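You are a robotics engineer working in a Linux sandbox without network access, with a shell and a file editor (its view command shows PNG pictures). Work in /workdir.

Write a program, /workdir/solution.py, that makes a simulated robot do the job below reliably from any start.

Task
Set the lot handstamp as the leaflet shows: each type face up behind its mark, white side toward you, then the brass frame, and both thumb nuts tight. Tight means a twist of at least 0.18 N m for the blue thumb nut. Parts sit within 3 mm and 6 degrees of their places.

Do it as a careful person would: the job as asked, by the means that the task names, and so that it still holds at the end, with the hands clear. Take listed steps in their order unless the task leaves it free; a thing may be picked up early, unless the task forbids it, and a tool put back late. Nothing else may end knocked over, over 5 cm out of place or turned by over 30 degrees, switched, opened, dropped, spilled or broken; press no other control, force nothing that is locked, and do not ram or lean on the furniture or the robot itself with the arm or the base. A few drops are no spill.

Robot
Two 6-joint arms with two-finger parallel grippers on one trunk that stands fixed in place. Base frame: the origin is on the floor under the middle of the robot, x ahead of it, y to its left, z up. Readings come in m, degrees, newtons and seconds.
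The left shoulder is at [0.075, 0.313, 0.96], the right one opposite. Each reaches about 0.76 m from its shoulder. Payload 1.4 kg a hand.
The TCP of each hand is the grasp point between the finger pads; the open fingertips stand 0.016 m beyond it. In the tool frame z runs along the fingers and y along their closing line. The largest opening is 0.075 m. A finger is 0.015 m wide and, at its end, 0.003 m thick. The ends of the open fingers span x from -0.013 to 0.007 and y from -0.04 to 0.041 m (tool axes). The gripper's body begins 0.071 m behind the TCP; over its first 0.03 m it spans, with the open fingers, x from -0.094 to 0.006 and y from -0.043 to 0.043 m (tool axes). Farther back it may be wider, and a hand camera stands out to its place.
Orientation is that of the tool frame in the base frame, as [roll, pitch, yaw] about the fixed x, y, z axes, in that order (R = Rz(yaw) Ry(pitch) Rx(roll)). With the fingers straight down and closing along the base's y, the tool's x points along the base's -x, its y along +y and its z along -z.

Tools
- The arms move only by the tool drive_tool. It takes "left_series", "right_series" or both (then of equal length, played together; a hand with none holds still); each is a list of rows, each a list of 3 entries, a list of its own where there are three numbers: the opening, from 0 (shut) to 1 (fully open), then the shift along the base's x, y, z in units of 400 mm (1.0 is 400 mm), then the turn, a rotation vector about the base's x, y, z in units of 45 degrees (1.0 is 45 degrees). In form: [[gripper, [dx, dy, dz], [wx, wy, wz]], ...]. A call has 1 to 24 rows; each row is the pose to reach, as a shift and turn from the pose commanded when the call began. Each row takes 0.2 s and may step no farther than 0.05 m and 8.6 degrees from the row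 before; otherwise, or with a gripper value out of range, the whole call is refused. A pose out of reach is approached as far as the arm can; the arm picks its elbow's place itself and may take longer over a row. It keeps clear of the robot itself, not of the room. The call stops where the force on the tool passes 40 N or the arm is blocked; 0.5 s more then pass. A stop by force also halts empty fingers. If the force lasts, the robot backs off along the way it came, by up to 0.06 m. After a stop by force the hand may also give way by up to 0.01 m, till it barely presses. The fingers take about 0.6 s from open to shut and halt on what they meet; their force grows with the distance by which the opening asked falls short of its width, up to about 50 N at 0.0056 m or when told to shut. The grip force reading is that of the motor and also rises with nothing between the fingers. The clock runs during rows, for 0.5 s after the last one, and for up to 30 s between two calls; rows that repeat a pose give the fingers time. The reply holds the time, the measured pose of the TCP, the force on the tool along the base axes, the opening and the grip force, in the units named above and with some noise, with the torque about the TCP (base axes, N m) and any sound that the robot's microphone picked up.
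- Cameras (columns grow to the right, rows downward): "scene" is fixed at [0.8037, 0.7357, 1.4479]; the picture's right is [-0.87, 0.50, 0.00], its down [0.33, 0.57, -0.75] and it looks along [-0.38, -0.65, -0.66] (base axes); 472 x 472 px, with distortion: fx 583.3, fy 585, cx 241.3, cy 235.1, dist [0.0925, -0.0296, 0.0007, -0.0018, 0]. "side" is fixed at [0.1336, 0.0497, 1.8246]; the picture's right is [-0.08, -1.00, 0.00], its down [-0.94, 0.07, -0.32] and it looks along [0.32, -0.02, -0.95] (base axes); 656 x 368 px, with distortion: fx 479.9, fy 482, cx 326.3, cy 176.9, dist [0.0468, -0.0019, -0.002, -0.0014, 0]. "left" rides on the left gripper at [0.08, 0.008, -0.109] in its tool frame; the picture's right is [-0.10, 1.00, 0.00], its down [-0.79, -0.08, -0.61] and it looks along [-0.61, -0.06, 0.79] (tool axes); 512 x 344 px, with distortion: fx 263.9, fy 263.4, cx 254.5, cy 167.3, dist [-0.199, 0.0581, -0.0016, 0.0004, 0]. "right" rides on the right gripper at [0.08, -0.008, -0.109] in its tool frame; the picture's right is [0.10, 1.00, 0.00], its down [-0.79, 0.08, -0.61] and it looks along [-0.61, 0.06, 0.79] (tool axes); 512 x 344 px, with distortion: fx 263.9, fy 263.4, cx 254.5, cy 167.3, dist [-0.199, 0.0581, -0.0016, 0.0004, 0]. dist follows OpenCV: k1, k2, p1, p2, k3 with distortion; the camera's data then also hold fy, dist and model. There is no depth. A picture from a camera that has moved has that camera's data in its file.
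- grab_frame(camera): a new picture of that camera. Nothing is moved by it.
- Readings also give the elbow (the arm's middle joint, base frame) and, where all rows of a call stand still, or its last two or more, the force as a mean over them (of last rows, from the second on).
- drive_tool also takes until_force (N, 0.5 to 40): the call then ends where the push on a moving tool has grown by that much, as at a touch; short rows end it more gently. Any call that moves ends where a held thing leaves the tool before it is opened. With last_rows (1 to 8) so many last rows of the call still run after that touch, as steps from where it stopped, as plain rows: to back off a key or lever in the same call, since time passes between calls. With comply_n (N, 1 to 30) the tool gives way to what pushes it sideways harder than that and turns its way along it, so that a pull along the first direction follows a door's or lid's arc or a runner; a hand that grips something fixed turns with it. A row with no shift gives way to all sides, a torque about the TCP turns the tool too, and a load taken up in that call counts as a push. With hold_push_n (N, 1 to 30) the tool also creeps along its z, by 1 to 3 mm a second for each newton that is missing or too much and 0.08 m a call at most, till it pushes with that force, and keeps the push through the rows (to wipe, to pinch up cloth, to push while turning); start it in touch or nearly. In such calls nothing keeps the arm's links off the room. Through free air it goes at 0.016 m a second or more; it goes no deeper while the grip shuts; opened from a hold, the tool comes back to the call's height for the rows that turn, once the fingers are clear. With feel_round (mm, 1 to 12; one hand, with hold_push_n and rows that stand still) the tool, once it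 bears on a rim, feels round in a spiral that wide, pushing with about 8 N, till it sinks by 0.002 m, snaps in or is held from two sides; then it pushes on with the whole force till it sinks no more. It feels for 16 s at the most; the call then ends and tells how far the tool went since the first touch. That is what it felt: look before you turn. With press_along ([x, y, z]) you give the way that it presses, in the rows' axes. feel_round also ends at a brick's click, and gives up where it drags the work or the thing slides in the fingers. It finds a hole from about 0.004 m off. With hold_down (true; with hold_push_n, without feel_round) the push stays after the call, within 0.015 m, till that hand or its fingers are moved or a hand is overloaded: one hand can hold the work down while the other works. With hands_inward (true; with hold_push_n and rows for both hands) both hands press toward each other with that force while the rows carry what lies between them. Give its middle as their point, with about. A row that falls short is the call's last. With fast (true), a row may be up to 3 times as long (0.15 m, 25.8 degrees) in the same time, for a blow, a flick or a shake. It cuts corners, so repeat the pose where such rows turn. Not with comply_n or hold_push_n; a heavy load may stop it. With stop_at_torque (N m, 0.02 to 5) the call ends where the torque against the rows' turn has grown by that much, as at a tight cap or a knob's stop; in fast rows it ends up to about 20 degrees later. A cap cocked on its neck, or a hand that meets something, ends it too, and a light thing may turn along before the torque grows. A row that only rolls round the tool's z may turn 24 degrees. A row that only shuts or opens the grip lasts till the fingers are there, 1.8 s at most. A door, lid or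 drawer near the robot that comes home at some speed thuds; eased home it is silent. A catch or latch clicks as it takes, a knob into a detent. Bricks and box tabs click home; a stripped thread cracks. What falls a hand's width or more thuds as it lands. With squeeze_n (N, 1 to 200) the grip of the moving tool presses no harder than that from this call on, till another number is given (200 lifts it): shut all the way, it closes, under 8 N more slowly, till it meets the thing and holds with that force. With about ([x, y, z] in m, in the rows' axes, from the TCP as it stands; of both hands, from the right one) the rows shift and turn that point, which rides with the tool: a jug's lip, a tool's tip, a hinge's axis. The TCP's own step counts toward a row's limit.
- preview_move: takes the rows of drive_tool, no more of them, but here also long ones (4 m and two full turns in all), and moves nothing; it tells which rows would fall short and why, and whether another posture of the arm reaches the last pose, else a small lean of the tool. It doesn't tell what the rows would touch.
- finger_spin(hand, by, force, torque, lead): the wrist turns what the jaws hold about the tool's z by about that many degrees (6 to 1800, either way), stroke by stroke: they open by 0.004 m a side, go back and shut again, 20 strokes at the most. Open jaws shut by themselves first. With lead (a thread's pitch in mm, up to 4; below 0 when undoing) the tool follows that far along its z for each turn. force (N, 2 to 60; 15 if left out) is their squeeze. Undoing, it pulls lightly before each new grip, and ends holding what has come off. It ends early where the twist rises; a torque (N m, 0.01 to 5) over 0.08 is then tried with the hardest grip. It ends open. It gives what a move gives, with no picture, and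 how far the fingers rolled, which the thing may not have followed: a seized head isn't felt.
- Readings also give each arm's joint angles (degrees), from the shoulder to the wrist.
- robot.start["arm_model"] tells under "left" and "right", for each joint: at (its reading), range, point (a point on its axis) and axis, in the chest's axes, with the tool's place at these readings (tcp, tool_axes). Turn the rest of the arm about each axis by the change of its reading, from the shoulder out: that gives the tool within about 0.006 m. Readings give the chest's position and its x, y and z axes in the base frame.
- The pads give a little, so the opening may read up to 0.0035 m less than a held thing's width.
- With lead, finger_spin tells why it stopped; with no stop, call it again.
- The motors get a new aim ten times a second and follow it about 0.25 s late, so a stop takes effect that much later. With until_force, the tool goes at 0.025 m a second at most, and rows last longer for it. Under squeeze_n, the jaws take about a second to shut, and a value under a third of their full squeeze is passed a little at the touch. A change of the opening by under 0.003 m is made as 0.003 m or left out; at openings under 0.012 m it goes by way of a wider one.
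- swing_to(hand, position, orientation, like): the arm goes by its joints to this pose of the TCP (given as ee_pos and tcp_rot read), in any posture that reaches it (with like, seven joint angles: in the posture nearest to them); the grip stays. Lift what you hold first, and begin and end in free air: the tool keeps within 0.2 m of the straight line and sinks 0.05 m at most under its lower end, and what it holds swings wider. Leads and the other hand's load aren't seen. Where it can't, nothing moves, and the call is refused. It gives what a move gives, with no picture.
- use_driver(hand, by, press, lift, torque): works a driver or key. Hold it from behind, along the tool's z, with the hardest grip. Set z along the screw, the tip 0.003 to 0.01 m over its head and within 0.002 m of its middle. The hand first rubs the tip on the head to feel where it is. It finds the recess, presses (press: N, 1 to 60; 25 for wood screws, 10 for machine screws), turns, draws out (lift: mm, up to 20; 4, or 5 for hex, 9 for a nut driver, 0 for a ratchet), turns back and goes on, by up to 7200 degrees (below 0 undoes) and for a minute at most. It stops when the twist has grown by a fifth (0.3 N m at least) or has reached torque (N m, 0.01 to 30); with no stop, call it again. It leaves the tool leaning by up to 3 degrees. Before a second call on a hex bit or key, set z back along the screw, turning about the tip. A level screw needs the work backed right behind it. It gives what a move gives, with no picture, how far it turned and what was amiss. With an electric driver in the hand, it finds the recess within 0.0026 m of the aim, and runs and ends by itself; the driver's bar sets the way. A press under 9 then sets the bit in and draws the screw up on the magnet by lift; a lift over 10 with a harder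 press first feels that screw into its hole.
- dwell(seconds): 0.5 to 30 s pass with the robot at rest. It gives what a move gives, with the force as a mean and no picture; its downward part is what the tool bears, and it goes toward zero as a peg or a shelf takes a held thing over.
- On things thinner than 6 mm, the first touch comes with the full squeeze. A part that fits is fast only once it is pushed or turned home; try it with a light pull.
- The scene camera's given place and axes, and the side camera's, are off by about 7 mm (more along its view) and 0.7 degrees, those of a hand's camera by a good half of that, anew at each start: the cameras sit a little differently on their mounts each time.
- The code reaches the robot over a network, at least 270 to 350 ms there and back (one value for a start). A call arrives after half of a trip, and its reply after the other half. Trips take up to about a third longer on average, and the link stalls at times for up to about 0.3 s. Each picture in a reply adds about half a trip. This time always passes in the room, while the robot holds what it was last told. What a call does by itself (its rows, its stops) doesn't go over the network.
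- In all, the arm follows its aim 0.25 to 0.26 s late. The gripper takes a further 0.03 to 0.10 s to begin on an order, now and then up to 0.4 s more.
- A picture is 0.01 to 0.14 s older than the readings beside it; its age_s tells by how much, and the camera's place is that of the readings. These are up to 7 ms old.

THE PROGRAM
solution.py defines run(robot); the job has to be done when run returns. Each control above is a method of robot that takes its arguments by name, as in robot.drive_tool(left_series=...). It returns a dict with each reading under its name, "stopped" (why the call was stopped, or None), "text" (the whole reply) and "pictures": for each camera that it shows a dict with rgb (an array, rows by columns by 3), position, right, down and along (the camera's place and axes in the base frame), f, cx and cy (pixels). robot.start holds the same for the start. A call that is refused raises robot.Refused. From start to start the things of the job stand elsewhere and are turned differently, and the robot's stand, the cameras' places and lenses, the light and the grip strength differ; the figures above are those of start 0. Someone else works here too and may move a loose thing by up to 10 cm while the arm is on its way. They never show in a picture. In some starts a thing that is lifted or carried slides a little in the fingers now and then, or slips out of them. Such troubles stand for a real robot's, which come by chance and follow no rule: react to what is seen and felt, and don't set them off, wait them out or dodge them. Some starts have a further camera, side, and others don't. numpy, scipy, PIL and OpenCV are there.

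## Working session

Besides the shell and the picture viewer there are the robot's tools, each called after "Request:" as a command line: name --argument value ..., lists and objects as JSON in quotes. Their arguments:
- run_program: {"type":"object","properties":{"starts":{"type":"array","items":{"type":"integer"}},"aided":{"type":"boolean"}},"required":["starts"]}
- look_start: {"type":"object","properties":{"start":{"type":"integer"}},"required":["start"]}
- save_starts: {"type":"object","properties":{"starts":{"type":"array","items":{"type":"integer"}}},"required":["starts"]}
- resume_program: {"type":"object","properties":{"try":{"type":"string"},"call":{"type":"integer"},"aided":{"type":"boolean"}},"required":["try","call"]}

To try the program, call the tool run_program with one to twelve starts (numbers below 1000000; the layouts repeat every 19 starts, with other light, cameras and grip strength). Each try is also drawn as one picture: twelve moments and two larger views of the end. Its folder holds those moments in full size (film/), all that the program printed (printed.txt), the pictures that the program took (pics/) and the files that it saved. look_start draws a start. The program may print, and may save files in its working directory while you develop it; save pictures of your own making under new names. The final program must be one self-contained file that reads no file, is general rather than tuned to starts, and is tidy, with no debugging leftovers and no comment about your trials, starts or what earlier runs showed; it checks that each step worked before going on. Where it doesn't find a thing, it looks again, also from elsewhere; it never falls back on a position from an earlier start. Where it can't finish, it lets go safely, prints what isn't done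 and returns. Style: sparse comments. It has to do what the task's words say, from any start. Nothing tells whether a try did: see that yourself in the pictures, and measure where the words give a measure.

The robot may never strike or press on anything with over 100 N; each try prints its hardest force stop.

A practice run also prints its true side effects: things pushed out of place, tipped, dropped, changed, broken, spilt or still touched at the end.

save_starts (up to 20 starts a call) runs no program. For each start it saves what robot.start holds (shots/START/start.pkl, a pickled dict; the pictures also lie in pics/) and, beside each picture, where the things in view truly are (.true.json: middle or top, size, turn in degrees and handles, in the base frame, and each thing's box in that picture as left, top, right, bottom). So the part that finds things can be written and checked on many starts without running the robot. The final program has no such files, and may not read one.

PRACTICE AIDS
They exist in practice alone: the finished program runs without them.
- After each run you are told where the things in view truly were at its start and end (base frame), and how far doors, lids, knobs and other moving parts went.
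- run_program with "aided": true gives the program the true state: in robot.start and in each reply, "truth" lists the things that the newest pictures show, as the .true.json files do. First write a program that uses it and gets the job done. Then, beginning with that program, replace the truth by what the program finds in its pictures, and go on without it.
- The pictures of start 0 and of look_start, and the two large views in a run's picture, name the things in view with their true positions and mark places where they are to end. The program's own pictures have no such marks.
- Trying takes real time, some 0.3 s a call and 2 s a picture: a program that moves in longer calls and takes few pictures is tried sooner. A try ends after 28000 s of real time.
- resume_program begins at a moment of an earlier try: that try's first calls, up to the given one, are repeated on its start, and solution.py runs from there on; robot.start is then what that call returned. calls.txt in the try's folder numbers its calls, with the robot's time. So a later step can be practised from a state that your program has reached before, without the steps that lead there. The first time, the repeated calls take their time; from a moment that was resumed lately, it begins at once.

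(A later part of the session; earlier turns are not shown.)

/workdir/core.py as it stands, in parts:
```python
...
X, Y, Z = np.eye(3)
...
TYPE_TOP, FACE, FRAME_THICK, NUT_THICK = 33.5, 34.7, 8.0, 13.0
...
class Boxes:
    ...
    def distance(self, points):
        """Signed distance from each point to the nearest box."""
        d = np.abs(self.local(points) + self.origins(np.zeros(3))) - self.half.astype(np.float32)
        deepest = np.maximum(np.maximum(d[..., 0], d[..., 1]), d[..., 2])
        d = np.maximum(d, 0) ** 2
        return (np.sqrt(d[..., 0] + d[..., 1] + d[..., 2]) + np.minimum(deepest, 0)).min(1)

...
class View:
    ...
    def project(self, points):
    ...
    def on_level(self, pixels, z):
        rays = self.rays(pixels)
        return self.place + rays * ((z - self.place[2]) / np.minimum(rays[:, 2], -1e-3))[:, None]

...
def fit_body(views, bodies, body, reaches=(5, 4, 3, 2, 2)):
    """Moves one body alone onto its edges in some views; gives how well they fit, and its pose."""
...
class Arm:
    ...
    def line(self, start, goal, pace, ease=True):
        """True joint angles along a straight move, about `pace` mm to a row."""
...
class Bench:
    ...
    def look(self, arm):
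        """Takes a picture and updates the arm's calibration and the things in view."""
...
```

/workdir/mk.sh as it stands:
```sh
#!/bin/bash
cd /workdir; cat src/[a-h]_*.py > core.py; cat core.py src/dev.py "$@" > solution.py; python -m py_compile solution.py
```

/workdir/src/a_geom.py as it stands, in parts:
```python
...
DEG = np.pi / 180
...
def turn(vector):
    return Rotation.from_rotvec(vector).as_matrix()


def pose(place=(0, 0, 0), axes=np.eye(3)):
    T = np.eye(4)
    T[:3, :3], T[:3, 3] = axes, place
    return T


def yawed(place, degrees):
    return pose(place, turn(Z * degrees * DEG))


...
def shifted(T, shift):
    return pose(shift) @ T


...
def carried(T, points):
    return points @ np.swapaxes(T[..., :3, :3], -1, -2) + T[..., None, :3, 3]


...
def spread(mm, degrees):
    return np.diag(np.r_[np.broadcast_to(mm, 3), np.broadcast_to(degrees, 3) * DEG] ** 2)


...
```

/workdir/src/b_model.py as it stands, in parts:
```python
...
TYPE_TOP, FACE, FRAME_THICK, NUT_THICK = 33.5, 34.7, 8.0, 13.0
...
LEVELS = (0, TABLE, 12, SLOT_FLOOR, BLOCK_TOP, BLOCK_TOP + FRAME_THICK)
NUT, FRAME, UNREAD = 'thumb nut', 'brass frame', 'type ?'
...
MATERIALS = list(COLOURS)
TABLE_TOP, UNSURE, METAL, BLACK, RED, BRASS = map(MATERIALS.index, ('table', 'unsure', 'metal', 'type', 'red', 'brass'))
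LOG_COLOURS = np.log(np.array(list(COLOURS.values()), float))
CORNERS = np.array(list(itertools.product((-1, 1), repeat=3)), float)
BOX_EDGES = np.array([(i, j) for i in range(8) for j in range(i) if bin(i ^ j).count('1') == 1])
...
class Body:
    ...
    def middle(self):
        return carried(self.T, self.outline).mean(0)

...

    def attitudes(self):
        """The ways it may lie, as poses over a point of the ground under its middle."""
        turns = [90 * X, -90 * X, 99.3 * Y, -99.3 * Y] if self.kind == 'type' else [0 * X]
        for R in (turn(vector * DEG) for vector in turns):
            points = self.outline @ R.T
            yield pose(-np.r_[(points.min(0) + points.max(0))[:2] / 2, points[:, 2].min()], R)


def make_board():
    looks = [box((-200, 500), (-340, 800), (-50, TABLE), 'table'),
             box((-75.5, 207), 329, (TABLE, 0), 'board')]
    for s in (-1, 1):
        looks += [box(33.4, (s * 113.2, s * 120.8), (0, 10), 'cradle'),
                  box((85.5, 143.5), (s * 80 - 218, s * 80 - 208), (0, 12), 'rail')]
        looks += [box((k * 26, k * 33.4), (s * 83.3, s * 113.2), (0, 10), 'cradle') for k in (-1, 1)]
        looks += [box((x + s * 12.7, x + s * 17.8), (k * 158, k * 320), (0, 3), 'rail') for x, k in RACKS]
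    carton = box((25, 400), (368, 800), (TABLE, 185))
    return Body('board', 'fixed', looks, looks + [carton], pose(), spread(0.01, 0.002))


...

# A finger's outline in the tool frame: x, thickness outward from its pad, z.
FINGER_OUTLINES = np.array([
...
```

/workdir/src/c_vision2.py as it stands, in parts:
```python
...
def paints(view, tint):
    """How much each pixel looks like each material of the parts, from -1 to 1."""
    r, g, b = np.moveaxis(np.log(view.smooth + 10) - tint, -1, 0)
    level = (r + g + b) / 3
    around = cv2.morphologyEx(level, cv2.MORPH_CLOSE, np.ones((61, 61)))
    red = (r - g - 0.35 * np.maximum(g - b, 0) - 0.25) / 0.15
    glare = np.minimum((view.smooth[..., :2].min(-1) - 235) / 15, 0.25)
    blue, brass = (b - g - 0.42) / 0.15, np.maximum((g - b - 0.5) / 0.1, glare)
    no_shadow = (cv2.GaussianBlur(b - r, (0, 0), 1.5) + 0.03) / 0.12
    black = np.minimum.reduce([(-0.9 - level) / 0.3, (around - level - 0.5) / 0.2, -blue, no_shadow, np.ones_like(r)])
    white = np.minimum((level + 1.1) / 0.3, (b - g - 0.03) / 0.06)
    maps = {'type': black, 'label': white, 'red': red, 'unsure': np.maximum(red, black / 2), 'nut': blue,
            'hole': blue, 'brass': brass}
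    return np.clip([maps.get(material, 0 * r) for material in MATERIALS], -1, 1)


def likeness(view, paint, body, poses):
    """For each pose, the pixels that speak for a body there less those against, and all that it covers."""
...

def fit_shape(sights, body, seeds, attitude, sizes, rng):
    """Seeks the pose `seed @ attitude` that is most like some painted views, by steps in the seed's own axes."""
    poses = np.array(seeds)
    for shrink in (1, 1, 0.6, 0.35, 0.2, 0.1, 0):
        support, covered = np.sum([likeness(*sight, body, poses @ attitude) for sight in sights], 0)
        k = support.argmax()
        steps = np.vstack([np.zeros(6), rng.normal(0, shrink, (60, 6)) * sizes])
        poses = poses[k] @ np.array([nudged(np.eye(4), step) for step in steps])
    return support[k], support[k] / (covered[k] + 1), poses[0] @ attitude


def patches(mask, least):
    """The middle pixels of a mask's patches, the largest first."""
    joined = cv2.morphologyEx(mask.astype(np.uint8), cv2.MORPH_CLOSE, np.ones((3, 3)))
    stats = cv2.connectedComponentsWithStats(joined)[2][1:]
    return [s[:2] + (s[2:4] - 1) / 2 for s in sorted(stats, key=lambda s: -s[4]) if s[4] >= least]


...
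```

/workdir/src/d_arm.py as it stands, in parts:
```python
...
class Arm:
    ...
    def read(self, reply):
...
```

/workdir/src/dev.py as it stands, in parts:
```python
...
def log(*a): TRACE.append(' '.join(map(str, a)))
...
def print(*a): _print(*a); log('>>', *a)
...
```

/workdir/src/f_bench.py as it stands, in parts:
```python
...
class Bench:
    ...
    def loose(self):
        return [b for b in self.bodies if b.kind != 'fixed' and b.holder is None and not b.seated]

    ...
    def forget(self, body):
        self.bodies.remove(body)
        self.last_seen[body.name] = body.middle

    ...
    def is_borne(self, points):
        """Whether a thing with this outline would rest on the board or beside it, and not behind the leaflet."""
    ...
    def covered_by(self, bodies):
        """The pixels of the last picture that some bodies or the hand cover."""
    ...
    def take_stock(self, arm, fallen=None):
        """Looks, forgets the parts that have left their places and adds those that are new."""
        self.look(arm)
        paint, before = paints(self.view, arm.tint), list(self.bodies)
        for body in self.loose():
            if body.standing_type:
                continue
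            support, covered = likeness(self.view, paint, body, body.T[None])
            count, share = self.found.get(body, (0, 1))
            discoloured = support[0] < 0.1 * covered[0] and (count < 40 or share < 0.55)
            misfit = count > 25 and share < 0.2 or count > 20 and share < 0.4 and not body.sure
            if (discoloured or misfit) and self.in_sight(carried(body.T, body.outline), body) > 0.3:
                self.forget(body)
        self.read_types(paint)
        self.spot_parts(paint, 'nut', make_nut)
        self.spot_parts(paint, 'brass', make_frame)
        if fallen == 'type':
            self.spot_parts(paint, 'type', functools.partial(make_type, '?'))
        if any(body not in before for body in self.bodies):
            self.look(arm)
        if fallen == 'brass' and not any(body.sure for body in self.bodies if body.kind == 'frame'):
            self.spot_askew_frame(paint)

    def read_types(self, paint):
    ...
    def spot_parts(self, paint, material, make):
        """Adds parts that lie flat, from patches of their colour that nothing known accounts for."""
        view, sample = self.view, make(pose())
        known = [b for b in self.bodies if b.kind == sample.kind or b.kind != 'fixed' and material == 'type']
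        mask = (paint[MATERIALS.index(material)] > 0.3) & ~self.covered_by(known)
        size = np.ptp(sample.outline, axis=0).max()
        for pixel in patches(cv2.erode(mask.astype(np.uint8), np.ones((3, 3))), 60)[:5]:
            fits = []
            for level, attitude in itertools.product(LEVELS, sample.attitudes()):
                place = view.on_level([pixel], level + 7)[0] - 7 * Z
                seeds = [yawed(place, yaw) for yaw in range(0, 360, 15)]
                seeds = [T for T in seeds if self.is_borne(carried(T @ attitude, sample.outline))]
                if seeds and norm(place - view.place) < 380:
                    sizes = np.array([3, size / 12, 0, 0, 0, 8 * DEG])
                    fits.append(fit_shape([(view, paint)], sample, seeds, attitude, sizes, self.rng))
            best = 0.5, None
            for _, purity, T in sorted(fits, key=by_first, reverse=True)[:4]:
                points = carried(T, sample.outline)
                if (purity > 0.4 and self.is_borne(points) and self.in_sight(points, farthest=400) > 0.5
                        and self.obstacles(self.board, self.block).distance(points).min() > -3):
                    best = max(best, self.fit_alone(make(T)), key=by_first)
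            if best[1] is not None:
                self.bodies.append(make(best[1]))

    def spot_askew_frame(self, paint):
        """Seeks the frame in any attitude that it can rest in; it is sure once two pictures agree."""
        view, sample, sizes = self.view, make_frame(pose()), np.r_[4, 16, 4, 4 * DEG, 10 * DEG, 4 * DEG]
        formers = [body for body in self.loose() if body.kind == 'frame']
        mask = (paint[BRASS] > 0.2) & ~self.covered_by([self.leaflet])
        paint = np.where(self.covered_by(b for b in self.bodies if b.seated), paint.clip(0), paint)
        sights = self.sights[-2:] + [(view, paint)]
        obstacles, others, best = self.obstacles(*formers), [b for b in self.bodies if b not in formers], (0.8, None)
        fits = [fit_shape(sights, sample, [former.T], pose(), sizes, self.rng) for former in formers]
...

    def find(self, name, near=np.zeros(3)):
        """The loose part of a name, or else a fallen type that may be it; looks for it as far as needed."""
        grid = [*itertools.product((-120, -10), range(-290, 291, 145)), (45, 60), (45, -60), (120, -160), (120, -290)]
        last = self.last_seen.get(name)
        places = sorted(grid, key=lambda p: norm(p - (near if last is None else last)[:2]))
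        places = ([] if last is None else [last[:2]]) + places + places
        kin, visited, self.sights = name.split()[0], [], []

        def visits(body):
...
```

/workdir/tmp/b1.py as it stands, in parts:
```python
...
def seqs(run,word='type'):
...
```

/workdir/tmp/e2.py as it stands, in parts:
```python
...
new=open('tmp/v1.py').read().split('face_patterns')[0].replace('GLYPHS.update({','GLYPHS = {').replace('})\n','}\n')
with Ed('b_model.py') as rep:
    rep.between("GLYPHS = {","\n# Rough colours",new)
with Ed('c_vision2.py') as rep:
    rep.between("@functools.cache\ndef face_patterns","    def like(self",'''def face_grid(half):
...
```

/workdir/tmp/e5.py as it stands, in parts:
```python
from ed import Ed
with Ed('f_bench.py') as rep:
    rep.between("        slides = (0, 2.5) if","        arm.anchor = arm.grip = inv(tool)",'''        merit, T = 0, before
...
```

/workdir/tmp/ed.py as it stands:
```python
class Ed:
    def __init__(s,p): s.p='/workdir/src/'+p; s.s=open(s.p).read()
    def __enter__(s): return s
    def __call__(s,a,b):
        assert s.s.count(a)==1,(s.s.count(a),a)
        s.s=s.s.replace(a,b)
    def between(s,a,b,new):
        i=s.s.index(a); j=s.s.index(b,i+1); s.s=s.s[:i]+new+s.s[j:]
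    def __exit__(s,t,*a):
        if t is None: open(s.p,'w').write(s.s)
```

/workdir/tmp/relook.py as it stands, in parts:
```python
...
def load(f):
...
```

```bash
cd /workdir; python tmp/b1.py; sed -n 1,149p src/c_vision.py
```

```text
runs/056_start202 7 [-71. 213.  11.] 118 27 ['k076', 'k077', 'k080', 'k081', 'k082', 'k084', 'k085', 'k096']
runs/056_start202 7 [-58. -75.  10.] 100 18 ['k167', 'k168', 'k170', 'k171', 'k172', 'k173', 'k175', 'k176']
runs/056_start202 O [   4. -146.    7.] 90 7 ['k249', 'k250', 'k251', 'k254', 'k255', 'k257', 'k262']
runs/056_start205 4 [-20. 217.  10.] 81 2 ['k049', 'k051']
runs/056_start205 T [  39. -218.   10.] 100 8 ['k076', 'k078', 'k080', 'k082', 'k084', 'k086', 'k088', 'k090']
runs/056_start213 3 [ 19. 176.  11.] 90 85 ['k013', 'k014', 'k015', 'k017', 'k018', 'k020', 'k026', 'k027']
# ------------------------------------------------------------------ vision

CONTRAST = np.array([[1 / 3, 1 / 3, 1 / 3], [2.5, 0, -2.5], [-2, 4, -2]])


class View:
    """A picture of a hand camera, with that camera's pose T."""

    def __init__(self, picture, T):
        self.T = T
        self.rgb = np.asarray(picture['rgb'])
        self.smooth = cv2.GaussianBlur(self.rgb.astype(np.float32), (0, 0), 0.5)
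        self.focal = np.array([picture['f'], picture.get('fy', picture['f'])], float)
        self.centre = np.array([picture['cx'], picture['cy']], float)
        self.dist = np.array(picture.get('dist', np.zeros(5)), float)
        self.hidden = np.zeros(self.rgb.shape[:2], np.uint8)

    @property
    def place(self):
        return self.T[:3, 3]

    def project(self, points):
        p = (points - self.place) @ self.T[:3, :3]
        xy = p[..., :2] / np.maximum(p[..., 2:], 1)
        xy = xy / np.maximum(norm(xy, axis=-1, keepdims=True) / 3, 1)
        x, y = xy[..., 0], xy[..., 1]
        k1, k2, p1, p2, k3 = self.dist
        r = x * x + y * y
        g = 1 + r * (k1 + r * (k2 + r * k3))
        return np.stack([x * g + 2 * p1 * x * y + p2 * (r + 2 * x * x),
                         y * g + 2 * p2 * x * y + p1 * (r + 2 * y * y)], -1) * self.focal + self.centre

    def rays(self, pixels):
        flat = ((np.asarray(pixels, float) - self.centre) / self.focal).reshape(-1, 1, 2)
        xy = cv2.undistortPointsIter(flat, np.eye(3), self.dist, None, None, (3, 30, 1e-9))[:, 0]
        return unit(np.c_[xy, np.ones(len(xy))]) @ self.T[:3, :3].T

    def on_level(self, pixels, z):
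        rays = self.rays(pixels)
        return self.place + rays * ((z - self.place[2]) / np.minimum(rays[:, 2], -1e-3))[:, None]

    def shows(self, points, margin=4):
        uv = np.round(self.project(points)).astype(int)
        size = np.array(self.hidden.shape[::-1])
        inside = ((uv >= margin) & (uv < size - margin)).all(-1)
        uv = np.clip(uv, 0, size - 1)
        ahead = (points - self.place) @ self.T[:3, 2] > 30
        return inside & ahead & (self.hidden[uv[..., 1], uv[..., 0]] == 0)

    def hide_hand(self, tool, opening):
        fingers = finger_points(opening, np.linspace(16.5, -71, 22), 6)
        palm = np.array(list(itertools.product(np.linspace(-94, 6, 9), np.linspace(-60, 60, 9), (-64, -100))))
        near = [fingers[(fingers[:, 1] * s > 0) & (np.abs(fingers[:, 2] - z) < 6.5)]
                for s in (-1, 1) for z in np.arange(12, -70, -7)]
        for points in near + [palm]:
            hull = cv2.convexHull(np.round(self.project(carried(tool, points))).astype(np.int32))
            cv2.fillConvexPoly(self.hidden, hull, 1)
        self.hidden = cv2.dilate(self.hidden, np.ones((5, 5), np.uint8))

    def sample(self, uv, image=None):
        uv = uv.astype(np.float32)
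        return cv2.remap(self.smooth if image is None else image, uv[..., 0], uv[..., 1], cv2.INTER_CUBIC,
                         borderMode=cv2.BORDER_REPLICATE)

    def across(self, points, tangents):
        """Pixels of edge points, the edges' normals there, and pixels moved per mm."""
        uv = self.project(points)
        motion = np.stack([self.project(points + 0.01 * axis) - uv for axis in np.eye(3)], 1) / 0.01
        along = unit(np.einsum('nk,nkj->nj', tangents, motion))
        normal = np.c_[-along[:, 1], along[:, 0]]
        return uv, normal, np.einsum('nkj,nj->nk', motion, normal)

    def seek(self, uv, normal, expected, shiny, reach):
        """Offsets along the normals to edges of the expected contrast, and their weights."""
        steps = np.arange(-reach - 2, reach + 2.01, 0.5)
        line = uv[:, None] + steps[None, :, None] * normal[:, None]
        side = np.c_[normal[:, 1], -normal[:, 0]][:, None]
        profile = sum(self.sample(line + k * side) for k in (-1, 0, 1)) / 3
        logs = np.log(np.maximum(profile, 0) + 8)
        found = (logs[:, 6:] - logs[:, :-6]) @ CONTRAST.T
        alike = (unit(found) * unit(expected)[:, None]).sum(2) > 0.4
        same_hue = (unit(found[..., 1:]) * unit(expected[:, 1:])[:, None]).sum(2) > 0.6
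        good = (norm(found, axis=2) > 0.12) & (alike | (shiny != 0)[:, None] & same_hue | (shiny[:, None] * found[..., 0] > 0.7))
        slope = norm(profile[:, 4:-2] - profile[:, 2:-4], axis=2)
        before, here, after = slope[:, :-2], slope[:, 1:-1], slope[:, 2:]
        peak = (here >= before) & (here > after) & (here > 4) & good[:, 1:-1]
        offset = steps[4:-4] + 0.25 * (after - before) / np.maximum(2 * here - before - after, 1e-6)
        merit = np.minimum(here / (slope.max(1, keepdims=True) + 1e-6), 0.6)
        merit = np.where(peak, merit * np.exp(-0.85 * np.minimum((offset / reach) ** 2, 9)), 0)
        each, best = np.arange(len(uv)), merit.argmax(1)
        weight = (merit[each, best] > 0) * np.minimum(here[each, best] / 25, 1)
        offset = np.where(weight > 0, offset[each, best], reach)
        middle = len(steps) // 2
        self.lit = profile[:, middle - 4:middle + 5].max((1, 2)) > 32
        return offset, weight


class Edges:
    """Points on those edges of some bodies that should show in a view."""

    def __init__(self, view, bodies, spacing=3.0, only=None):
        self.bodies = bodies
        wanted = np.array([only is None or body in only for body in bodies])
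        scene = Boxes([b for body in bodies for b in body.looks.placed(body.T)])
        owner = np.repeat(np.arange(len(bodies)), [12 * len(body.looks) for body in bodies])
        ends = carried(scene.T, scene.half[:, None] * CORNERS)[:, BOX_EDGES].reshape(-1, 2, 3)
        start, span = ends[:, 0], ends[:, 1] - ends[:, 0]
        length = norm(span, axis=1)
        nearest = np.clip(((view.place - start) * span).sum(1) / length ** 2, 0, 1)
        distance = norm(start + span * nearest[:, None] - view.place, axis=1)
        count = np.minimum(length / distance * view.focal[0] / (spacing * (1 + (length > 30))), 70).astype(int)
        count *= wanted[owner] & ~np.isin(scene.material, [TABLE_TOP, UNSURE]).repeat(12)
        edge = np.repeat(np.arange(len(count)), count)
        part = (np.arange(len(edge)) - np.repeat(np.cumsum(count) - count, count) + 0.5) / count[edge]
        points, tangents, owner = start[edge] + span[edge] * part[:, None], unit(span[edge]), owner[edge]
        for i in np.flatnonzero(wanted):
            sight = carried(bodies[i].T, bodies[i].print_edges[:, 0]) - view.place
            printed = bodies[i].print_edges[view.focal[0] * norm(np.cross(sight, Y), axis=1) > 0.8 * (sight ** 2).sum(1)]
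            points = np.vstack([points, carried(bodies[i].T, printed[:, 0])])
            tangents = np.vstack([tangents, printed[:, 1] @ bodies[i].T[:3, :3].T])
            owner = np.r_[owner, np.full(len(printed), i)]
        some = np.flatnonzero(view.shows(points))
        sight = points[some] - view.place
        some = some[scene.cast(view.place, unit(sight))[0] > norm(sight, axis=1) - 0.4]
        rays = unit(points[some] - view.place)
        aside = unit(np.cross(rays, tangents[some]))
        colours, kinds = [], []
        for pixels in (-1.3, -0.15, 0.15, 1.3):
            reach, first, normal = scene.cast(view.place, rays + aside * pixels / view.focal[0])
            colours.append(LOG_COLOURS[scene.material[first], (normal[:, 2] < 0.7).astype(int)])
            kinds.append(np.where(np.isfinite(reach), scene.material[first], UNSURE))
        colours, kinds = np.array(colours), np.array(kinds)
        expected = (colours[3] - colours[0]) @ CONTRAST.T
        expected[some >= len(edge)] = X
        keep = ((kinds[0] == kinds[1]) & (kinds[2] == kinds[3]) & (kinds != UNSURE).all(0)
                & (norm(colours[0] - colours[1], axis=1) < 0.6) & (norm(colours[2] - colours[3], axis=1) < 0.6)
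                & (norm(expected, axis=1) > 0.45))
        some = some[keep]
        self.owner, self.expected = owner[some], expected[keep]
        gloss = (kinds == METAL) + 2 * (kinds == BRASS)
        self.shiny = (np.sign(gloss[3] - gloss[0]) * (kinds != BLACK).all(0))[keep]
        self.slack = (1 + (kinds == RED).any(0))[keep]
        back = inv(np.array([body.T for body in bodies]))[self.owner]
        self.points = carried(back, points[some, None])[:, 0]
        self.tangents = (back[:, :3, :3] @ tangents[some, :, None])[..., 0]

    def __len__(self):
        return len(self.owner)
```

View /workdir/tmp/v.png

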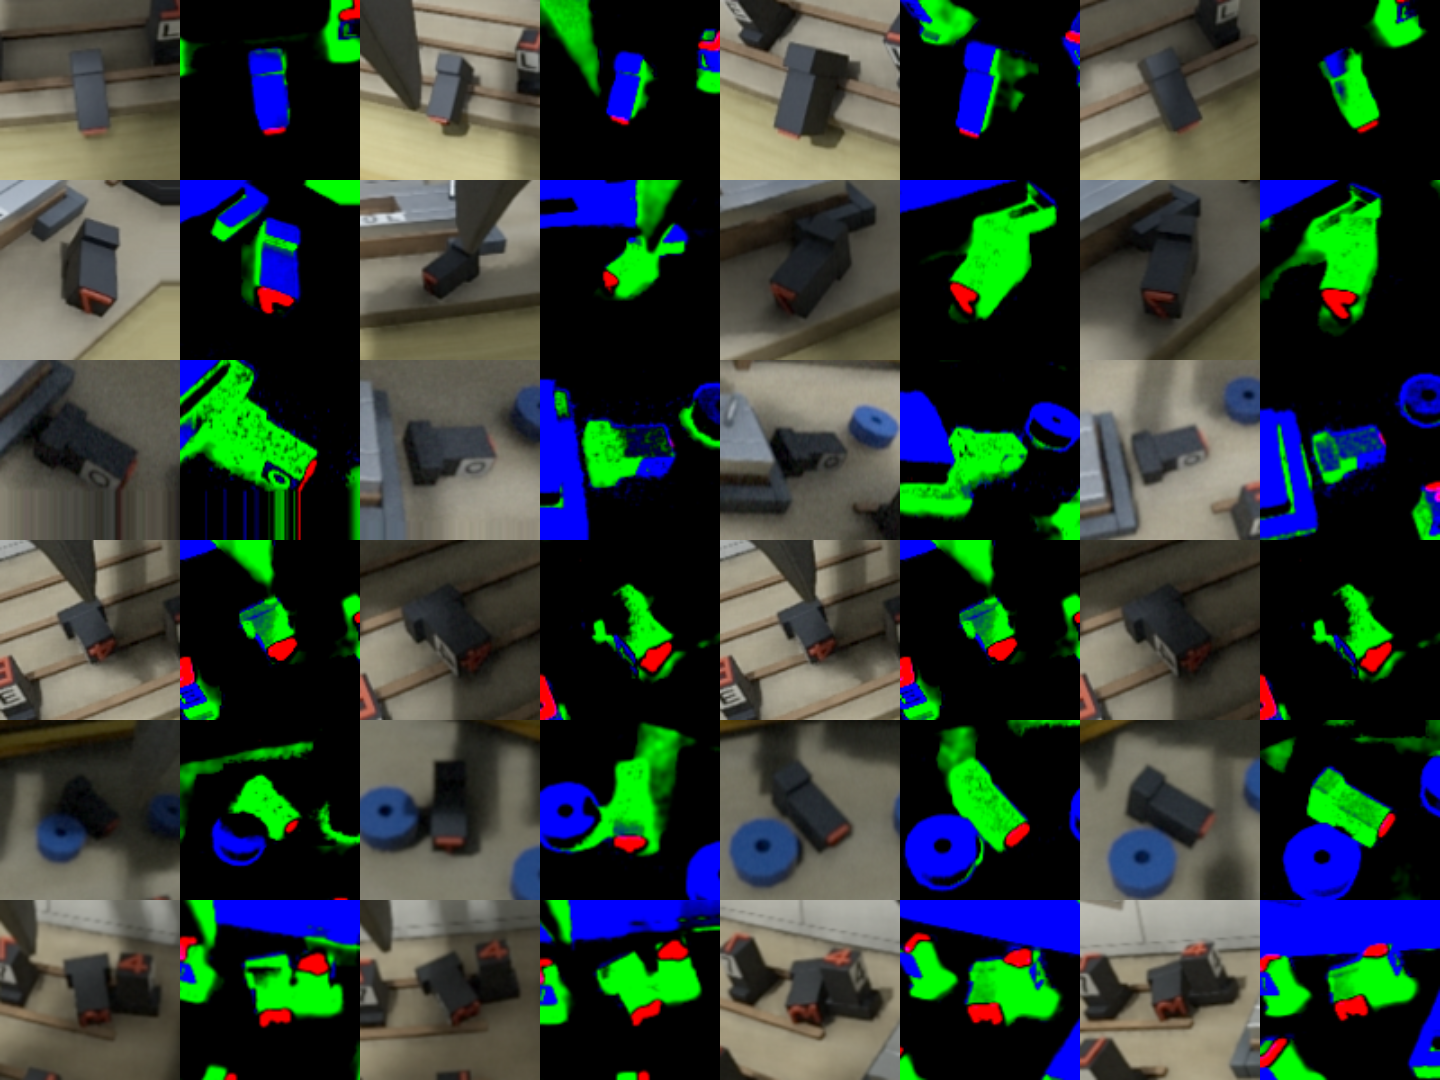

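```bash
cd /workdir; cp -r src tmp/src_bak_0340; cat > tmp/b2.py <<'E'
exec(open('/workdir/tmp/b1.py').read().rsplit('if __name__',1)[0])
for run in sorted(glob.glob('runs/056*')):
    for n,c,t,ks in seqs(run):
        o=[]
        for k in ks[:6]:
            j,arm,p=load(f'{run}/{k}.pkl'); j.look(arm); v=j.view
            r,g,b=np.moveaxis(np.log(v.smooth+10)-arm.tint,-1,0); lv=(r+g+b)/3
            u=np.round(v.project((c+5*Z)[None])[0]).astype(int); s=np.s_[u[1]-2:u[1]+3,u[0]-2:u[0]+3]
            o.append('%.2f/%.2f/%.2f'%(np.median(lv[s]),np.median((b-r)[s]),np.median((b-g)[s])))
        print(n,*o)
E
python tmp/b2.py; grep -n "def " src/a_geom.py src/d_arm.py
```

```text
7 -0.68/0.38/0.27 -0.38/0.38/0.26 -0.72/0.39/0.27 -1.23/0.39/0.27 -0.33/0.38/0.26 -1.72/0.37/0.24
7 -0.82/0.40/0.27 -1.56/0.38/0.26 -1.65/0.42/0.27 -1.45/0.38/0.25 -0.92/0.39/0.26 -0.91/0.41/0.28
O -1.71/0.43/0.26 -1.04/0.42/0.28 -1.43/0.43/0.29 -0.95/0.44/0.28 -0.95/0.41/0.28 -1.14/0.40/0.27
4 -1.06/0.40/0.27 -1.72/0.36/0.25
T -2.05/0.28/0.24 -2.02/0.31/0.19 -1.25/0.44/0.30 -1.14/0.43/0.29 -1.36/0.44/0.27 -2.02/0.26/0.18
3 -1.51/0.38/0.26 -1.79/0.35/0.24 -1.16/0.40/0.26 -1.16/0.40/0.26 -1.11/0.40/0.26 -1.17/0.40/0.26
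src/a_geom.py:33:def turn(vector):
src/a_geom.py:37:def pose(place=(0, 0, 0), axes=np.eye(3)):
src/a_geom.py:43:def yawed(place, degrees):
src/a_geom.py:47:def yaw_of(T):
src/a_geom.py:51:def shifted(T, shift):
src/a_geom.py:55:def nudged(T, step):
src/a_geom.py:60:def gap(A, B):
src/a_geom.py:67:def carried(T, points):
src/a_geom.py:71:def skew(v):
src/a_geom.py:75:def lever(arm):
src/a_geom.py:80:def spread(mm, degrees):
src/a_geom.py:84:def unit(v):
src/d_arm.py:19:    def __init__(self, robot, side):
src/d_arm.py:43:    def forward(self, q):
src/d_arm.py:60:    def inverse(self, goals, q):
src/d_arm.py:74:    def joints_for(self, goals):
src/d_arm.py:88:    def motor_rims(self, tool):
src/d_arm.py:96:    def tools_at(self, q):
src/d_arm.py:99:    def weight_arms(self, q):
src/d_arm.py:103:    def error(self, q):
src/d_arm.py:109:    def joints(self):
src/d_arm.py:113:    def tool(self):
src/d_arm.py:116:    def read(self, reply):
src/d_arm.py:130:    def carry(self):
src/d_arm.py:134:    def sensitivity(self):
src/d_arm.py:142:    def camera_doubt(self):
src/d_arm.py:146:    def distrust(self):
src/d_arm.py:149:    def learn(self, camera, doubt):
src/d_arm.py:158:    def picture(self):
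src/d_arm.py:169:    def send(self, aims, openings, may_stop=False, **options):
src/d_arm.py:188:    def aim_anew(self):
src/d_arm.py:198:    def follow(self, path, opening=None, **options):
src/d_arm.py:211:    def bias(self, q, force=(0, 0, 0)):
src/d_arm.py:216:    def unload(self):
src/d_arm.py:222:    def tremble(self, tools, forces=(0, 0, 0), strength=1.0, fade=8):
src/d_arm.py:231:    def poise(self, goal, within=0.6, tries=4):
src/d_arm.py:242:    def in_rows(self, aims):
src/d_arm.py:251:    def way_along(self, path):
src/d_arm.py:258:    def line(self, start, goal, pace, ease=True):
src/d_arm.py:267:    def paced(self, knots, pace=32):
src/d_arm.py:276:    def slide(self, goal, pace=20, **options):
src/d_arm.py:279:    def settle(self, goal, within, tries=3):
src/d_arm.py:293:    def aim_for(self, tool):
src/d_arm.py:297:    def set_opening(self, opening, rows=2, **options):
```

```bash
cd /workdir; cat > tmp/e1.py <<'E'
from ed import Ed
with Ed('c_vision2.py') as rep:
    rep("""    around = cv2.morphologyEx(level, cv2.MORPH_CLOSE, np.ones((61, 61)))
""","")
    rep("""    no_shadow = (cv2.GaussianBlur(b - r, (0, 0), 1.5) + 0.03) / 0.12
    black = np.minimum.reduce([(-0.9 - level) / 0.3, (around - level - 0.5) / 0.2, -blue, no_shadow, np.ones_like(r)])
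""","""    grey = (cv2.GaussianBlur(b - r, (0, 0), 1) - 0.17) / 0.1
    black = np.minimum.reduce([(-0.2 - level) / 0.3, -blue, grey, np.ones_like(r)])
""")
E
PYTHONPATH=tmp python tmp/e1.py; ./mk.sh; python tmp/b1.py; cat tmp/fake.py | head -30
```

```text
runs/056_start202 7 [-71. 213.  11.] 118 27 ['k076', 'k077', 'k080', 'k081', 'k082', 'k084', 'k085', 'k096']
runs/056_start202 7 [-58. -75.  10.] 100 18 ['k167', 'k168', 'k170', 'k171', 'k172', 'k173', 'k175', 'k176']
runs/056_start202 O [   4. -146.    7.] 90 7 ['k249', 'k250', 'k251', 'k254', 'k255', 'k257', 'k262']
runs/056_start205 4 [-20. 217.  10.] 81 2 ['k049', 'k051']
runs/056_start205 T [  39. -218.   10.] 100 8 ['k076', 'k078', 'k080', 'k082', 'k084', 'k086', 'k088', 'k090']
runs/056_start213 3 [ 19. 176.  11.] 90 85 ['k013', 'k014', 'k015', 'k017', 'k018', 'k020', 'k026', 'k027']
import sys,pickle,json,glob,time; sys.path.insert(0,'/workdir')
import numpy as np
exec(open('/workdir/core.py').read()+open('/workdir/src/dev.py').read())
ORG={0:(528,100),1:(528,-100),2:(428,-50),3:(528,100),4:(428,-50),5:(428,-100),6:(428,-100),7:(428,-100),8:(478,50),9:(428,-50),10:(428,0),11:(528,-100),12:(528,0),13:(528,50),14:(528,50),15:(478,0),16:(528,100),17:(478,50),18:(478,50)}
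FRAME_PLACE=(115,-213,12)
class Fake:
    Refused=Exception
    def __init__(s,n): s.start=pickle.load(open(f'/workdir/shots/{n}/start.pkl','rb'))
def job(n):
    j=Job(Fake(n))
    for a in j.arms: a.base=pose(-np.array((*ORG[n%19],722.)))
    return j
print=_print
```

View /workdir/tmp/v.png

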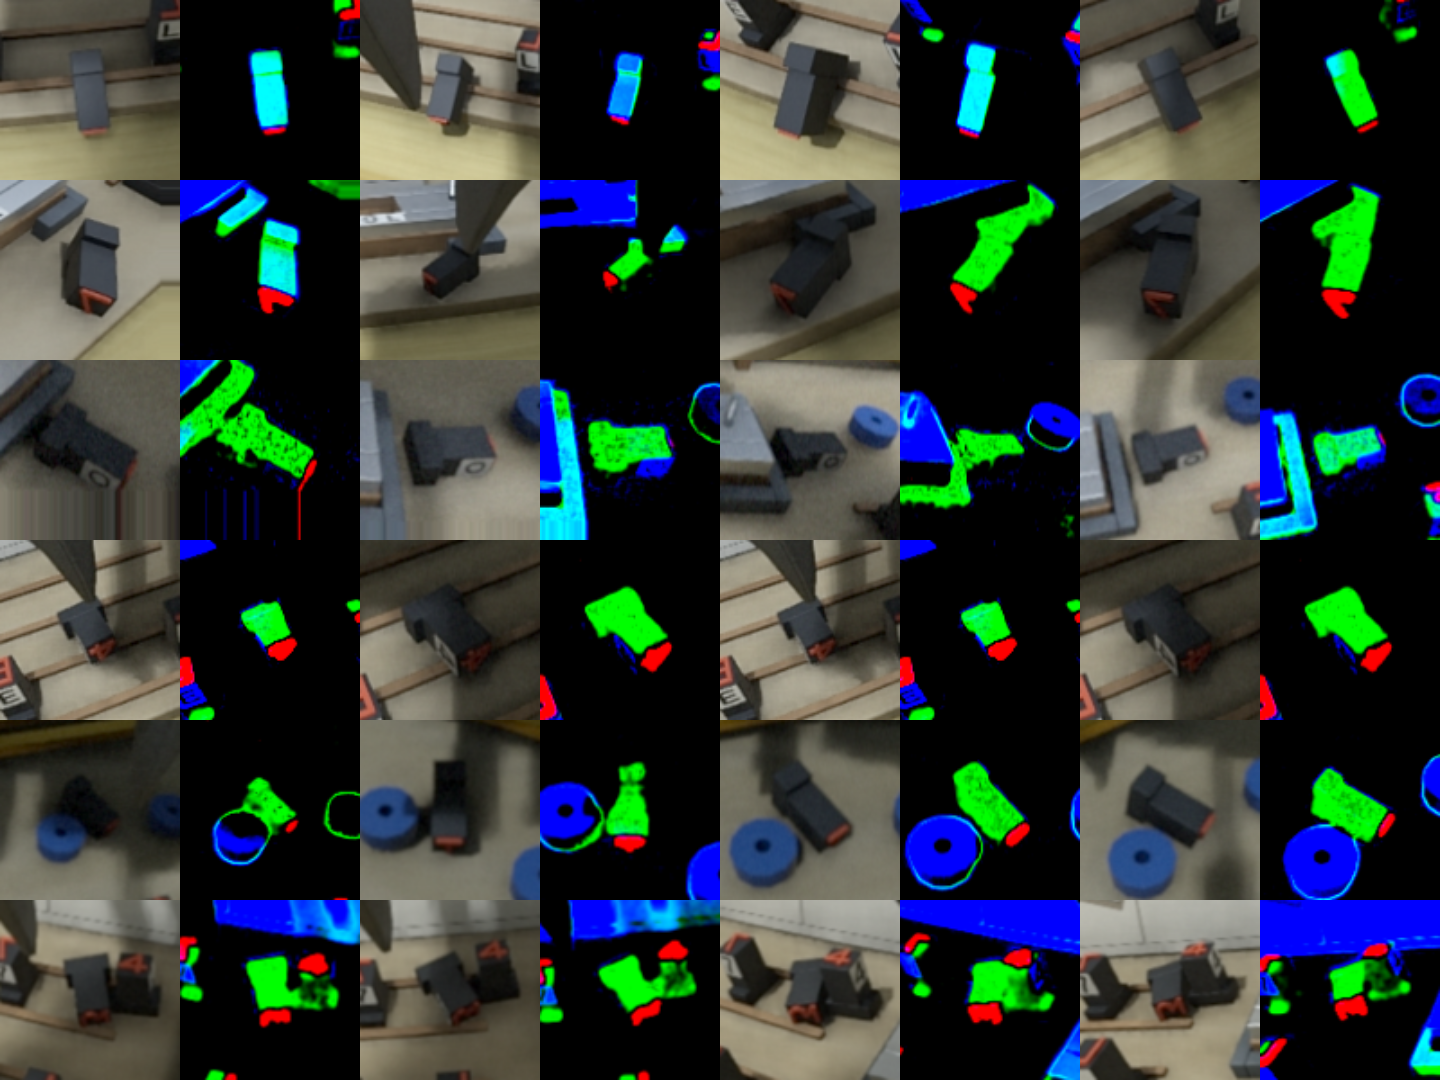

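```bash
cd /workdir; cat > tmp/e1.py <<'E'
from ed import Ed
with Ed('c_vision2.py') as rep:
    rep("""    red = (r - g - 0.35""","""    around = cv2.morphologyEx(level, cv2.MORPH_CLOSE, np.ones((61, 61)))
    red = (r - g - 0.35""")
    rep("""    grey = (cv2.GaussianBlur(b - r, (0, 0), 1) - 0.17) / 0.1
    black = np.minimum.reduce([(-0.2 - level) / 0.3, -blue, grey, np.ones_like(r)])
""","""    cool = cv2.GaussianBlur(b - r, (0, 0), 1.3)
    dark = np.minimum.reduce([(-0.9 - level) / 0.3, (around - level - 0.5) / 0.2, (cool + 0.03) / 0.12]).clip(max=0.7)
    sheen = np.minimum((-0.2 - level) / 0.3, (cool - 0.2) / 0.1)
    black = np.minimum(np.maximum(dark, sheen), -blue).clip(max=1)
""")
with Ed('f_bench.py') as rep:
    rep.between("    def spot_askew_frame(self, paint):", "    def find(self, name", '''    def spot_fallen(self, paint, kind):
        """Seeks a part in any attitude that it can rest in; it is sure once two pictures agree."""
        view, make = self.view, MAKERS[kind]
        sample, formers = make(pose()), [b for b in self.loose() if b.kind == kind and not b.sure and b.askew]
        others, obstacles = [b for b in self.bodies if b not in formers], self.obstacles(*formers)
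        alike = self.covered_by([self.leaflet] + [b for b in others if b.kind == kind])
        paint = np.where(self.covered_by(b for b in others if b.kind != 'fixed'), paint.clip(0), paint) * ~alike
        sights = self.sights[-2:] + [(view, paint)]
        material, least, pivot, sizes, turns = FALLS[kind]
        fits = [fit_shape(sights, sample, [b.T @ pose(pivot)], pose(-pivot), sizes, self.rng) for b in formers]
        for pixel in patches(cv2.erode((paint[material] > 0.2).astype(np.uint8), np.ones((2, 2))), least)[:3]:
            for level, attitudes in itertools.product((-3, 9, 25, 45), turns):
                place = view.on_level([pixel], level)[0]
                seeds = [yawed(place, yaw) @ T for yaw in range(0, 360, 15) for T in attitudes]
                if norm(place - view.place) < 400 and place[0] < 220:
                    fits.append(fit_shape(sights, sample, seeds, pose(-pivot), sizes, self.rng))
        best = 0.8, None

        def starts():
            for _, _, T in sorted(fits, key=by_first, reverse=True)[:6]:
                yield fit_shape(sights, sample, [T @ pose(pivot)], pose(-pivot), sizes / 2, self.rng)[2]
            for roll in (-20, -10, 10, 20, -6, 6) if best[1] and kind == 'frame' else ():
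                yield best[1].T @ pose(FRAME_THICK * Z, turn(Y * roll * DEG)) @ pose(-FRAME_THICK * Z)

        for body in map(make, starts()):
            body.doubt = spread(4, 8)
            for reaches in ((8, 6, 5, 4), (5, 4, 3), (3, 2, 2))[kind != 'frame':]:
                share, body.T = fit_body([v for v, _ in sights], others, body, reaches)
            (support,), (covered,) = np.sum([likeness(*sight, body, body.T[None]) for sight in sights], 0)
            free = obstacles.distance(carried(body.T, body.outline)).min()
            if support > 0.4 * covered and -9 < free < 16:
                merit = share + 0.6 * support / max(fits, key=by_first)[0] - min(abs(free), 5) / 40
                best = max(best, (merit, body, free), key=by_first)
        self.merit = best[0]
        if best[1]:
            _, body, free = best
            body.T, body.doubt = shifted(body.T, -free * (free < 3) * Z), spread((2, 2, 0.1), (0.3, 2.5, 1.5))
            for former in formers:
                apart = norm(carried(body.T, body.outline)[:, None] - carried(former.T, body.outline), axis=-1)
                body.sure |= apart.min(1).max() < 6
                self.forget(former)
            self.bodies.append(body)
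            self.sights = sights

''')
E
PYTHONPATH=tmp python tmp/e1.py; cat tmp/ed.py; grep -n "between\|spot_askew_frame\|by_first *=" src/*.py | head; sed -n 1,32p src/a_geom.py
```

```text
class Ed:
    def __init__(s,p): s.p='/workdir/src/'+p; s.s=open(s.p).read()
    def __enter__(s): return s
    def __call__(s,a,b):
        assert s.s.count(a)==1,(s.s.count(a),a)
        s.s=s.s.replace(a,b)
    def between(s,a,b,new):
        i=s.s.index(a); j=s.s.index(b,i+1); s.s=s.s[:i]+new+s.s[j:]
    def __exit__(s,t,*a):
        if t is None: open(s.p,'w').write(s.s)
src/a_geom.py:20:by_first = operator.itemgetter(0)
src/e_plan.py:61:    """Least distance between the obstacles and the hand, with what it carries, at each tool pose."""
src/f_bench.py:236:            self.spot_askew_frame(paint)
src/g_job.py:116:        def between_pads(tool):
src/g_job.py:119:        body.T = nudged(body.T, gap(arm.tool @ between_pads(arm.tool), body.T) * (1, 1, 0, 0, 0, 1))
src/g_job.py:123:        arm.taken = arm.anchor = arm.grip = between_pads(arm.tool)
src/x14.py:19:_askew = Job.spot_askew_frame
src/x14.py:22:Dev.spot_askew_frame = askew
"""Sets the lot handstamp: eight types, the brass frame and two thumb nuts.

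Lengths are in mm. The work frame lies on the stamp board under the middle of
the block, with x away from the robot, y to its left and z up.
"""
import collections
import contextlib
import functools
import itertools
import operator

import cv2
import numpy as np
from numpy.linalg import inv, norm, solve
from scipy.optimize import linear_sum_assignment
from scipy.spatial.transform import Rotation

DEG = np.pi / 180
X, Y, Z = np.eye(3)
by_first = operator.itemgetter(0)


class Trouble(Exception):
    """A step did not work and has to be begun anew."""


class Unseen(Trouble):
    """A picture could not be made out."""


# ---------------------------------------------------------------- geometry
```

```bash
cd /workdir; cat > tmp/e1.py <<'E'
from ed import Ed
with Ed('b_model.py') as rep:
    rep("""# A finger's outline in the tool frame""", """# For seeking a fallen part: its maker, its telling material, the least patch of that, the point which such
# a patch shows, the steps of the search, and groups of attitudes to begin from.
FALLEN = {
    'frame': (make_frame, BRASS, 400, 0 * Z, np.r_[4, 16, 4, 4 * DEG, 10 * DEG, 4 * DEG],
              [[pose(y * Y, turn(Y * roll * DEG)) for y in (-40, 0, 40)] for roll in (0, 30, 60, 90)]),
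    'type': (functools.partial(make_type, '?'), RED, 6, FACE * Z, np.r_[2, 2, 2, 7 * DEG, 7 * DEG, 7 * DEG],
             [[pose(axes=turn(Y * tilt * DEG)) @ yawed(0 * Z, spin) for spin in (0, 90, 180, 270)] for tilt in (0, 55, 95)]),
    'nut': (make_nut, BLUE, 60, 9 * Z, np.r_[2, 2, 2, 8 * DEG, 8 * DEG, 0],
            [[pose(axes=turn(Y * tilt * DEG))] for tilt in (10, 40)]),
}

# A finger's outline in the tool frame""")
    rep("""TABLE_TOP, UNSURE, METAL, BLACK, RED, BRASS = map(MATERIALS.index, ('table', 'unsure', 'metal', 'type', 'red', 'brass'))""",
        """TABLE_TOP, UNSURE, METAL, BLACK, RED, BRASS, BLUE = map(
    MATERIALS.index, ('table', 'unsure', 'metal', 'type', 'red', 'brass', 'nut'))""")
    rep.between("    def attitudes(self):", "\n\ndef make_board", """    def attitudes(self):
        \"\"\"The ways a type may lie, as poses over a point of the ground under its middle.\"\"\"
        for R in (turn(vector * DEG) for vector in (90 * X, -90 * X, 99.3 * Y, -99.3 * Y)):
            points = self.outline @ R.T
            yield pose(-np.r_[(points.min(0) + points.max(0))[:2] / 2, points[:, 2].min()], R)
""")
with Ed('f_bench.py') as rep:
    rep.between("""        view, make = self.view, MAKERS[kind]""", """        fits = [fit_shape(sights, sample, [b.T @""", """        view, (make, material, least, pivot, sizes, turns) = self.view, FALLEN[kind]
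        sample = make(pose())
        formers = [b for b in self.loose() if b.name == sample.name and not b.sure and not b.standing_type]
        others, obstacles = [b for b in self.bodies if b not in formers], self.obstacles(*formers)
        alike = self.covered_by([self.leaflet] + [b for b in others if b.kind == kind])
        paint = np.where(self.covered_by(b for b in others if b.kind != 'fixed'), paint.clip(0), paint) * ~alike
        sights = self.sights[-2:] + [(view, paint)]
""")
    rep("""        self.spot_parts(paint, 'nut', make_nut)
        self.spot_parts(paint, 'brass', make_frame)
        if fallen == 'type':
            self.spot_parts(paint, 'type', functools.partial(make_type, '?'))
""", """        self.spot_parts(paint, BLUE, make_nut)
        self.spot_parts(paint, BRASS, make_frame)
""")
    rep("""        if fallen == 'brass' and not any(body.sure for body in self.bodies if body.kind == 'frame'):
            self.spot_askew_frame(paint)
""", """        if fallen and not any(body.sure and body.name in (fallen, UNREAD) for body in self.loose()):
            self.spot_fallen(paint, fallen)
""")
    rep.between("""        known = [b for b in self.bodies if b.kind == sample.kind or""", """            best = 0.5, None""", """        mask = (paint[material] > 0.3) & ~self.covered_by(b for b in self.bodies if b.kind == sample.kind)
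        sizes = np.array([3, np.ptp(sample.outline, axis=0).max() / 12, 0, 0, 0, 8 * DEG])
        for pixel in patches(cv2.erode(mask.astype(np.uint8), np.ones((3, 3))), 60)[:5]:
            fits = []
            for level in LEVELS:
                place = view.on_level([pixel], level + 7)[0] - 7 * Z
                seeds = [yawed(place, yaw) for yaw in range(0, 360, 15)]
                seeds = [T for T in seeds if self.is_borne(carried(T, sample.outline))]
                if seeds and norm(place - view.place) < 380:
                    fits.append(fit_shape([(view, paint)], sample, seeds, 0 * Z, sizes, self.rng))
""")
    rep("[b.T @ pose(pivot)], pose(-pivot), sizes", "[b.T @ pose(pivot)], pivot, sizes")
    rep("seeds, pose(-pivot), sizes", "seeds, pivot, sizes")
    rep("[T @ pose(pivot)], pose(-pivot), sizes / 2", "[T @ pose(pivot)], pivot, sizes / 2")
with Ed('c_vision2.py') as rep:
    rep('''def fit_shape(sights, body, seeds, attitude, sizes, rng):
    """Seeks the pose `seed @ attitude` that is most like some painted views, by steps in the seed's own axes."""
    poses = np.array(seeds)
''','''def fit_shape(sights, body, seeds, pivot, sizes, rng):
    """Seeks the pose that is most like some painted views. Seeds and steps are those of a point of the body."""
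    poses, back = np.array(seeds), pose(-pivot)
''')
    rep("poses @ attitude) for", "poses @ back) for")
    rep("poses[0] @ attitude", "poses[0] @ back")
E
PYTHONPATH=tmp python tmp/e1.py; ./mk.sh
cat > tmp/b3.py <<'E'
# b3.py runs/X...: replay lying-type searches
exec(open('/workdir/tmp/b1.py').read().rsplit('if __name__',1)[0])
ims=[]
for run in sys.argv[1:]:
    for n,c,t,ks in seqs(run):
        prev=[];sights=[];res=[];t0=time.time();row=[]
        for k in ks[:8]:
            j,arm,p=load(f'{run}/{k}.pkl'); j.bodies=[b for b in j.bodies if not(b.kind=='type' and not b.standing_type)]; j.look(arm); j.bodies+=prev; j.sights=sights
            j.spot_fallen(paints(j.view,arm.tint),'type'); old=prev; prev=[b for b in j.loose() if b.name==UNREAD and not b.standing_type]; sights=j.sights
            v=j.view; u=v.project(c[None])[0]
            im=cv2.resize(cv2.getRectSubPix((255*(v.rgb[:,:,::-1]/255)**.7).astype(np.uint8),(90,90),tuple(u)),None,fx=2,fy=2,interpolation=cv2.INTER_CUBIC)
            if not prev or prev==old: res.append('-')
            else:
                b=prev[0]; res.append('%.0f/%.0f(%.2f)%s'%(norm(carried(b.T,17.6*Z[None])[0]-c),np.degrees(np.arccos(b.T[2,2]))-t,j.merit,'!'*int(b.sure)))
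                ends=carried(b.T,carried(b.solid.T[:2],b.solid.half[:2,None]*CORNERS)[:,BOX_EDGES].reshape(-1,3))
                for a,e in ((v.project(ends)-u+45)*2*16).astype(int).reshape(-1,2,2): cv2.line(im,tuple(a-8),tuple(e-8),(0,255,0) if b.sure else (0,255,255),1,cv2.LINE_AA,4)
                if b.sure: prev=[];sights=[]
            row.append(im[::-1,::-1])
        ims.append(np.hstack(row+[row[0]*0]*(8-len(row))))
        print(run[5:8],ks[0],n,c,t,' '.join(res),'%.0fs'%(time.time()-t0),flush=True)
cv2.imwrite('tmp/v.png',np.vstack(ims))
E
python tmp/b3.py runs/056*
```

```text
056 k076 7 [-71. 213.  11.] 118 2/-11(1.27) 1/-1(1.00) 1/-0(1.08)! 2/-1(1.54) 1/-1(1.46)! 2/-9(1.58) 0/1(1.54)! 5/-34(1.15) 15s
056 k167 7 [-58. -75.  10.] 100 3/-10(1.39) 1/-0(1.31) 1/0(1.43)! 3/2(1.45) 1/-0(1.42)! 4/-9(0.98) 2/-3(1.24)! 2/2(1.22) 13s
056 k249 O [   4. -146.    7.] 90 63/16(1.10) - - 50/11(0.84) - 34/-26(0.85) 2/4(1.29) 7s
056 k049 4 [-20. 217.  10.] 81 1/2(1.40) 1/1(1.53)! 5s
056 k076 T [  39. -218.   10.] 100 12/-5(1.38) 5/4(1.03) 1/-1(1.45) 1/-0(1.46)! 1/0(1.53) 1/-0(1.35)! 5/7(1.23) 4/9(1.07) 19s
056 k013 3 [ 19. 176.  11.] 90 1/-5(1.58) 1/0(1.50)! 5/-0(1.01) 5/-5(1.11) 1/-4(1.18)! - - 4/-1(1.58) 14s
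```

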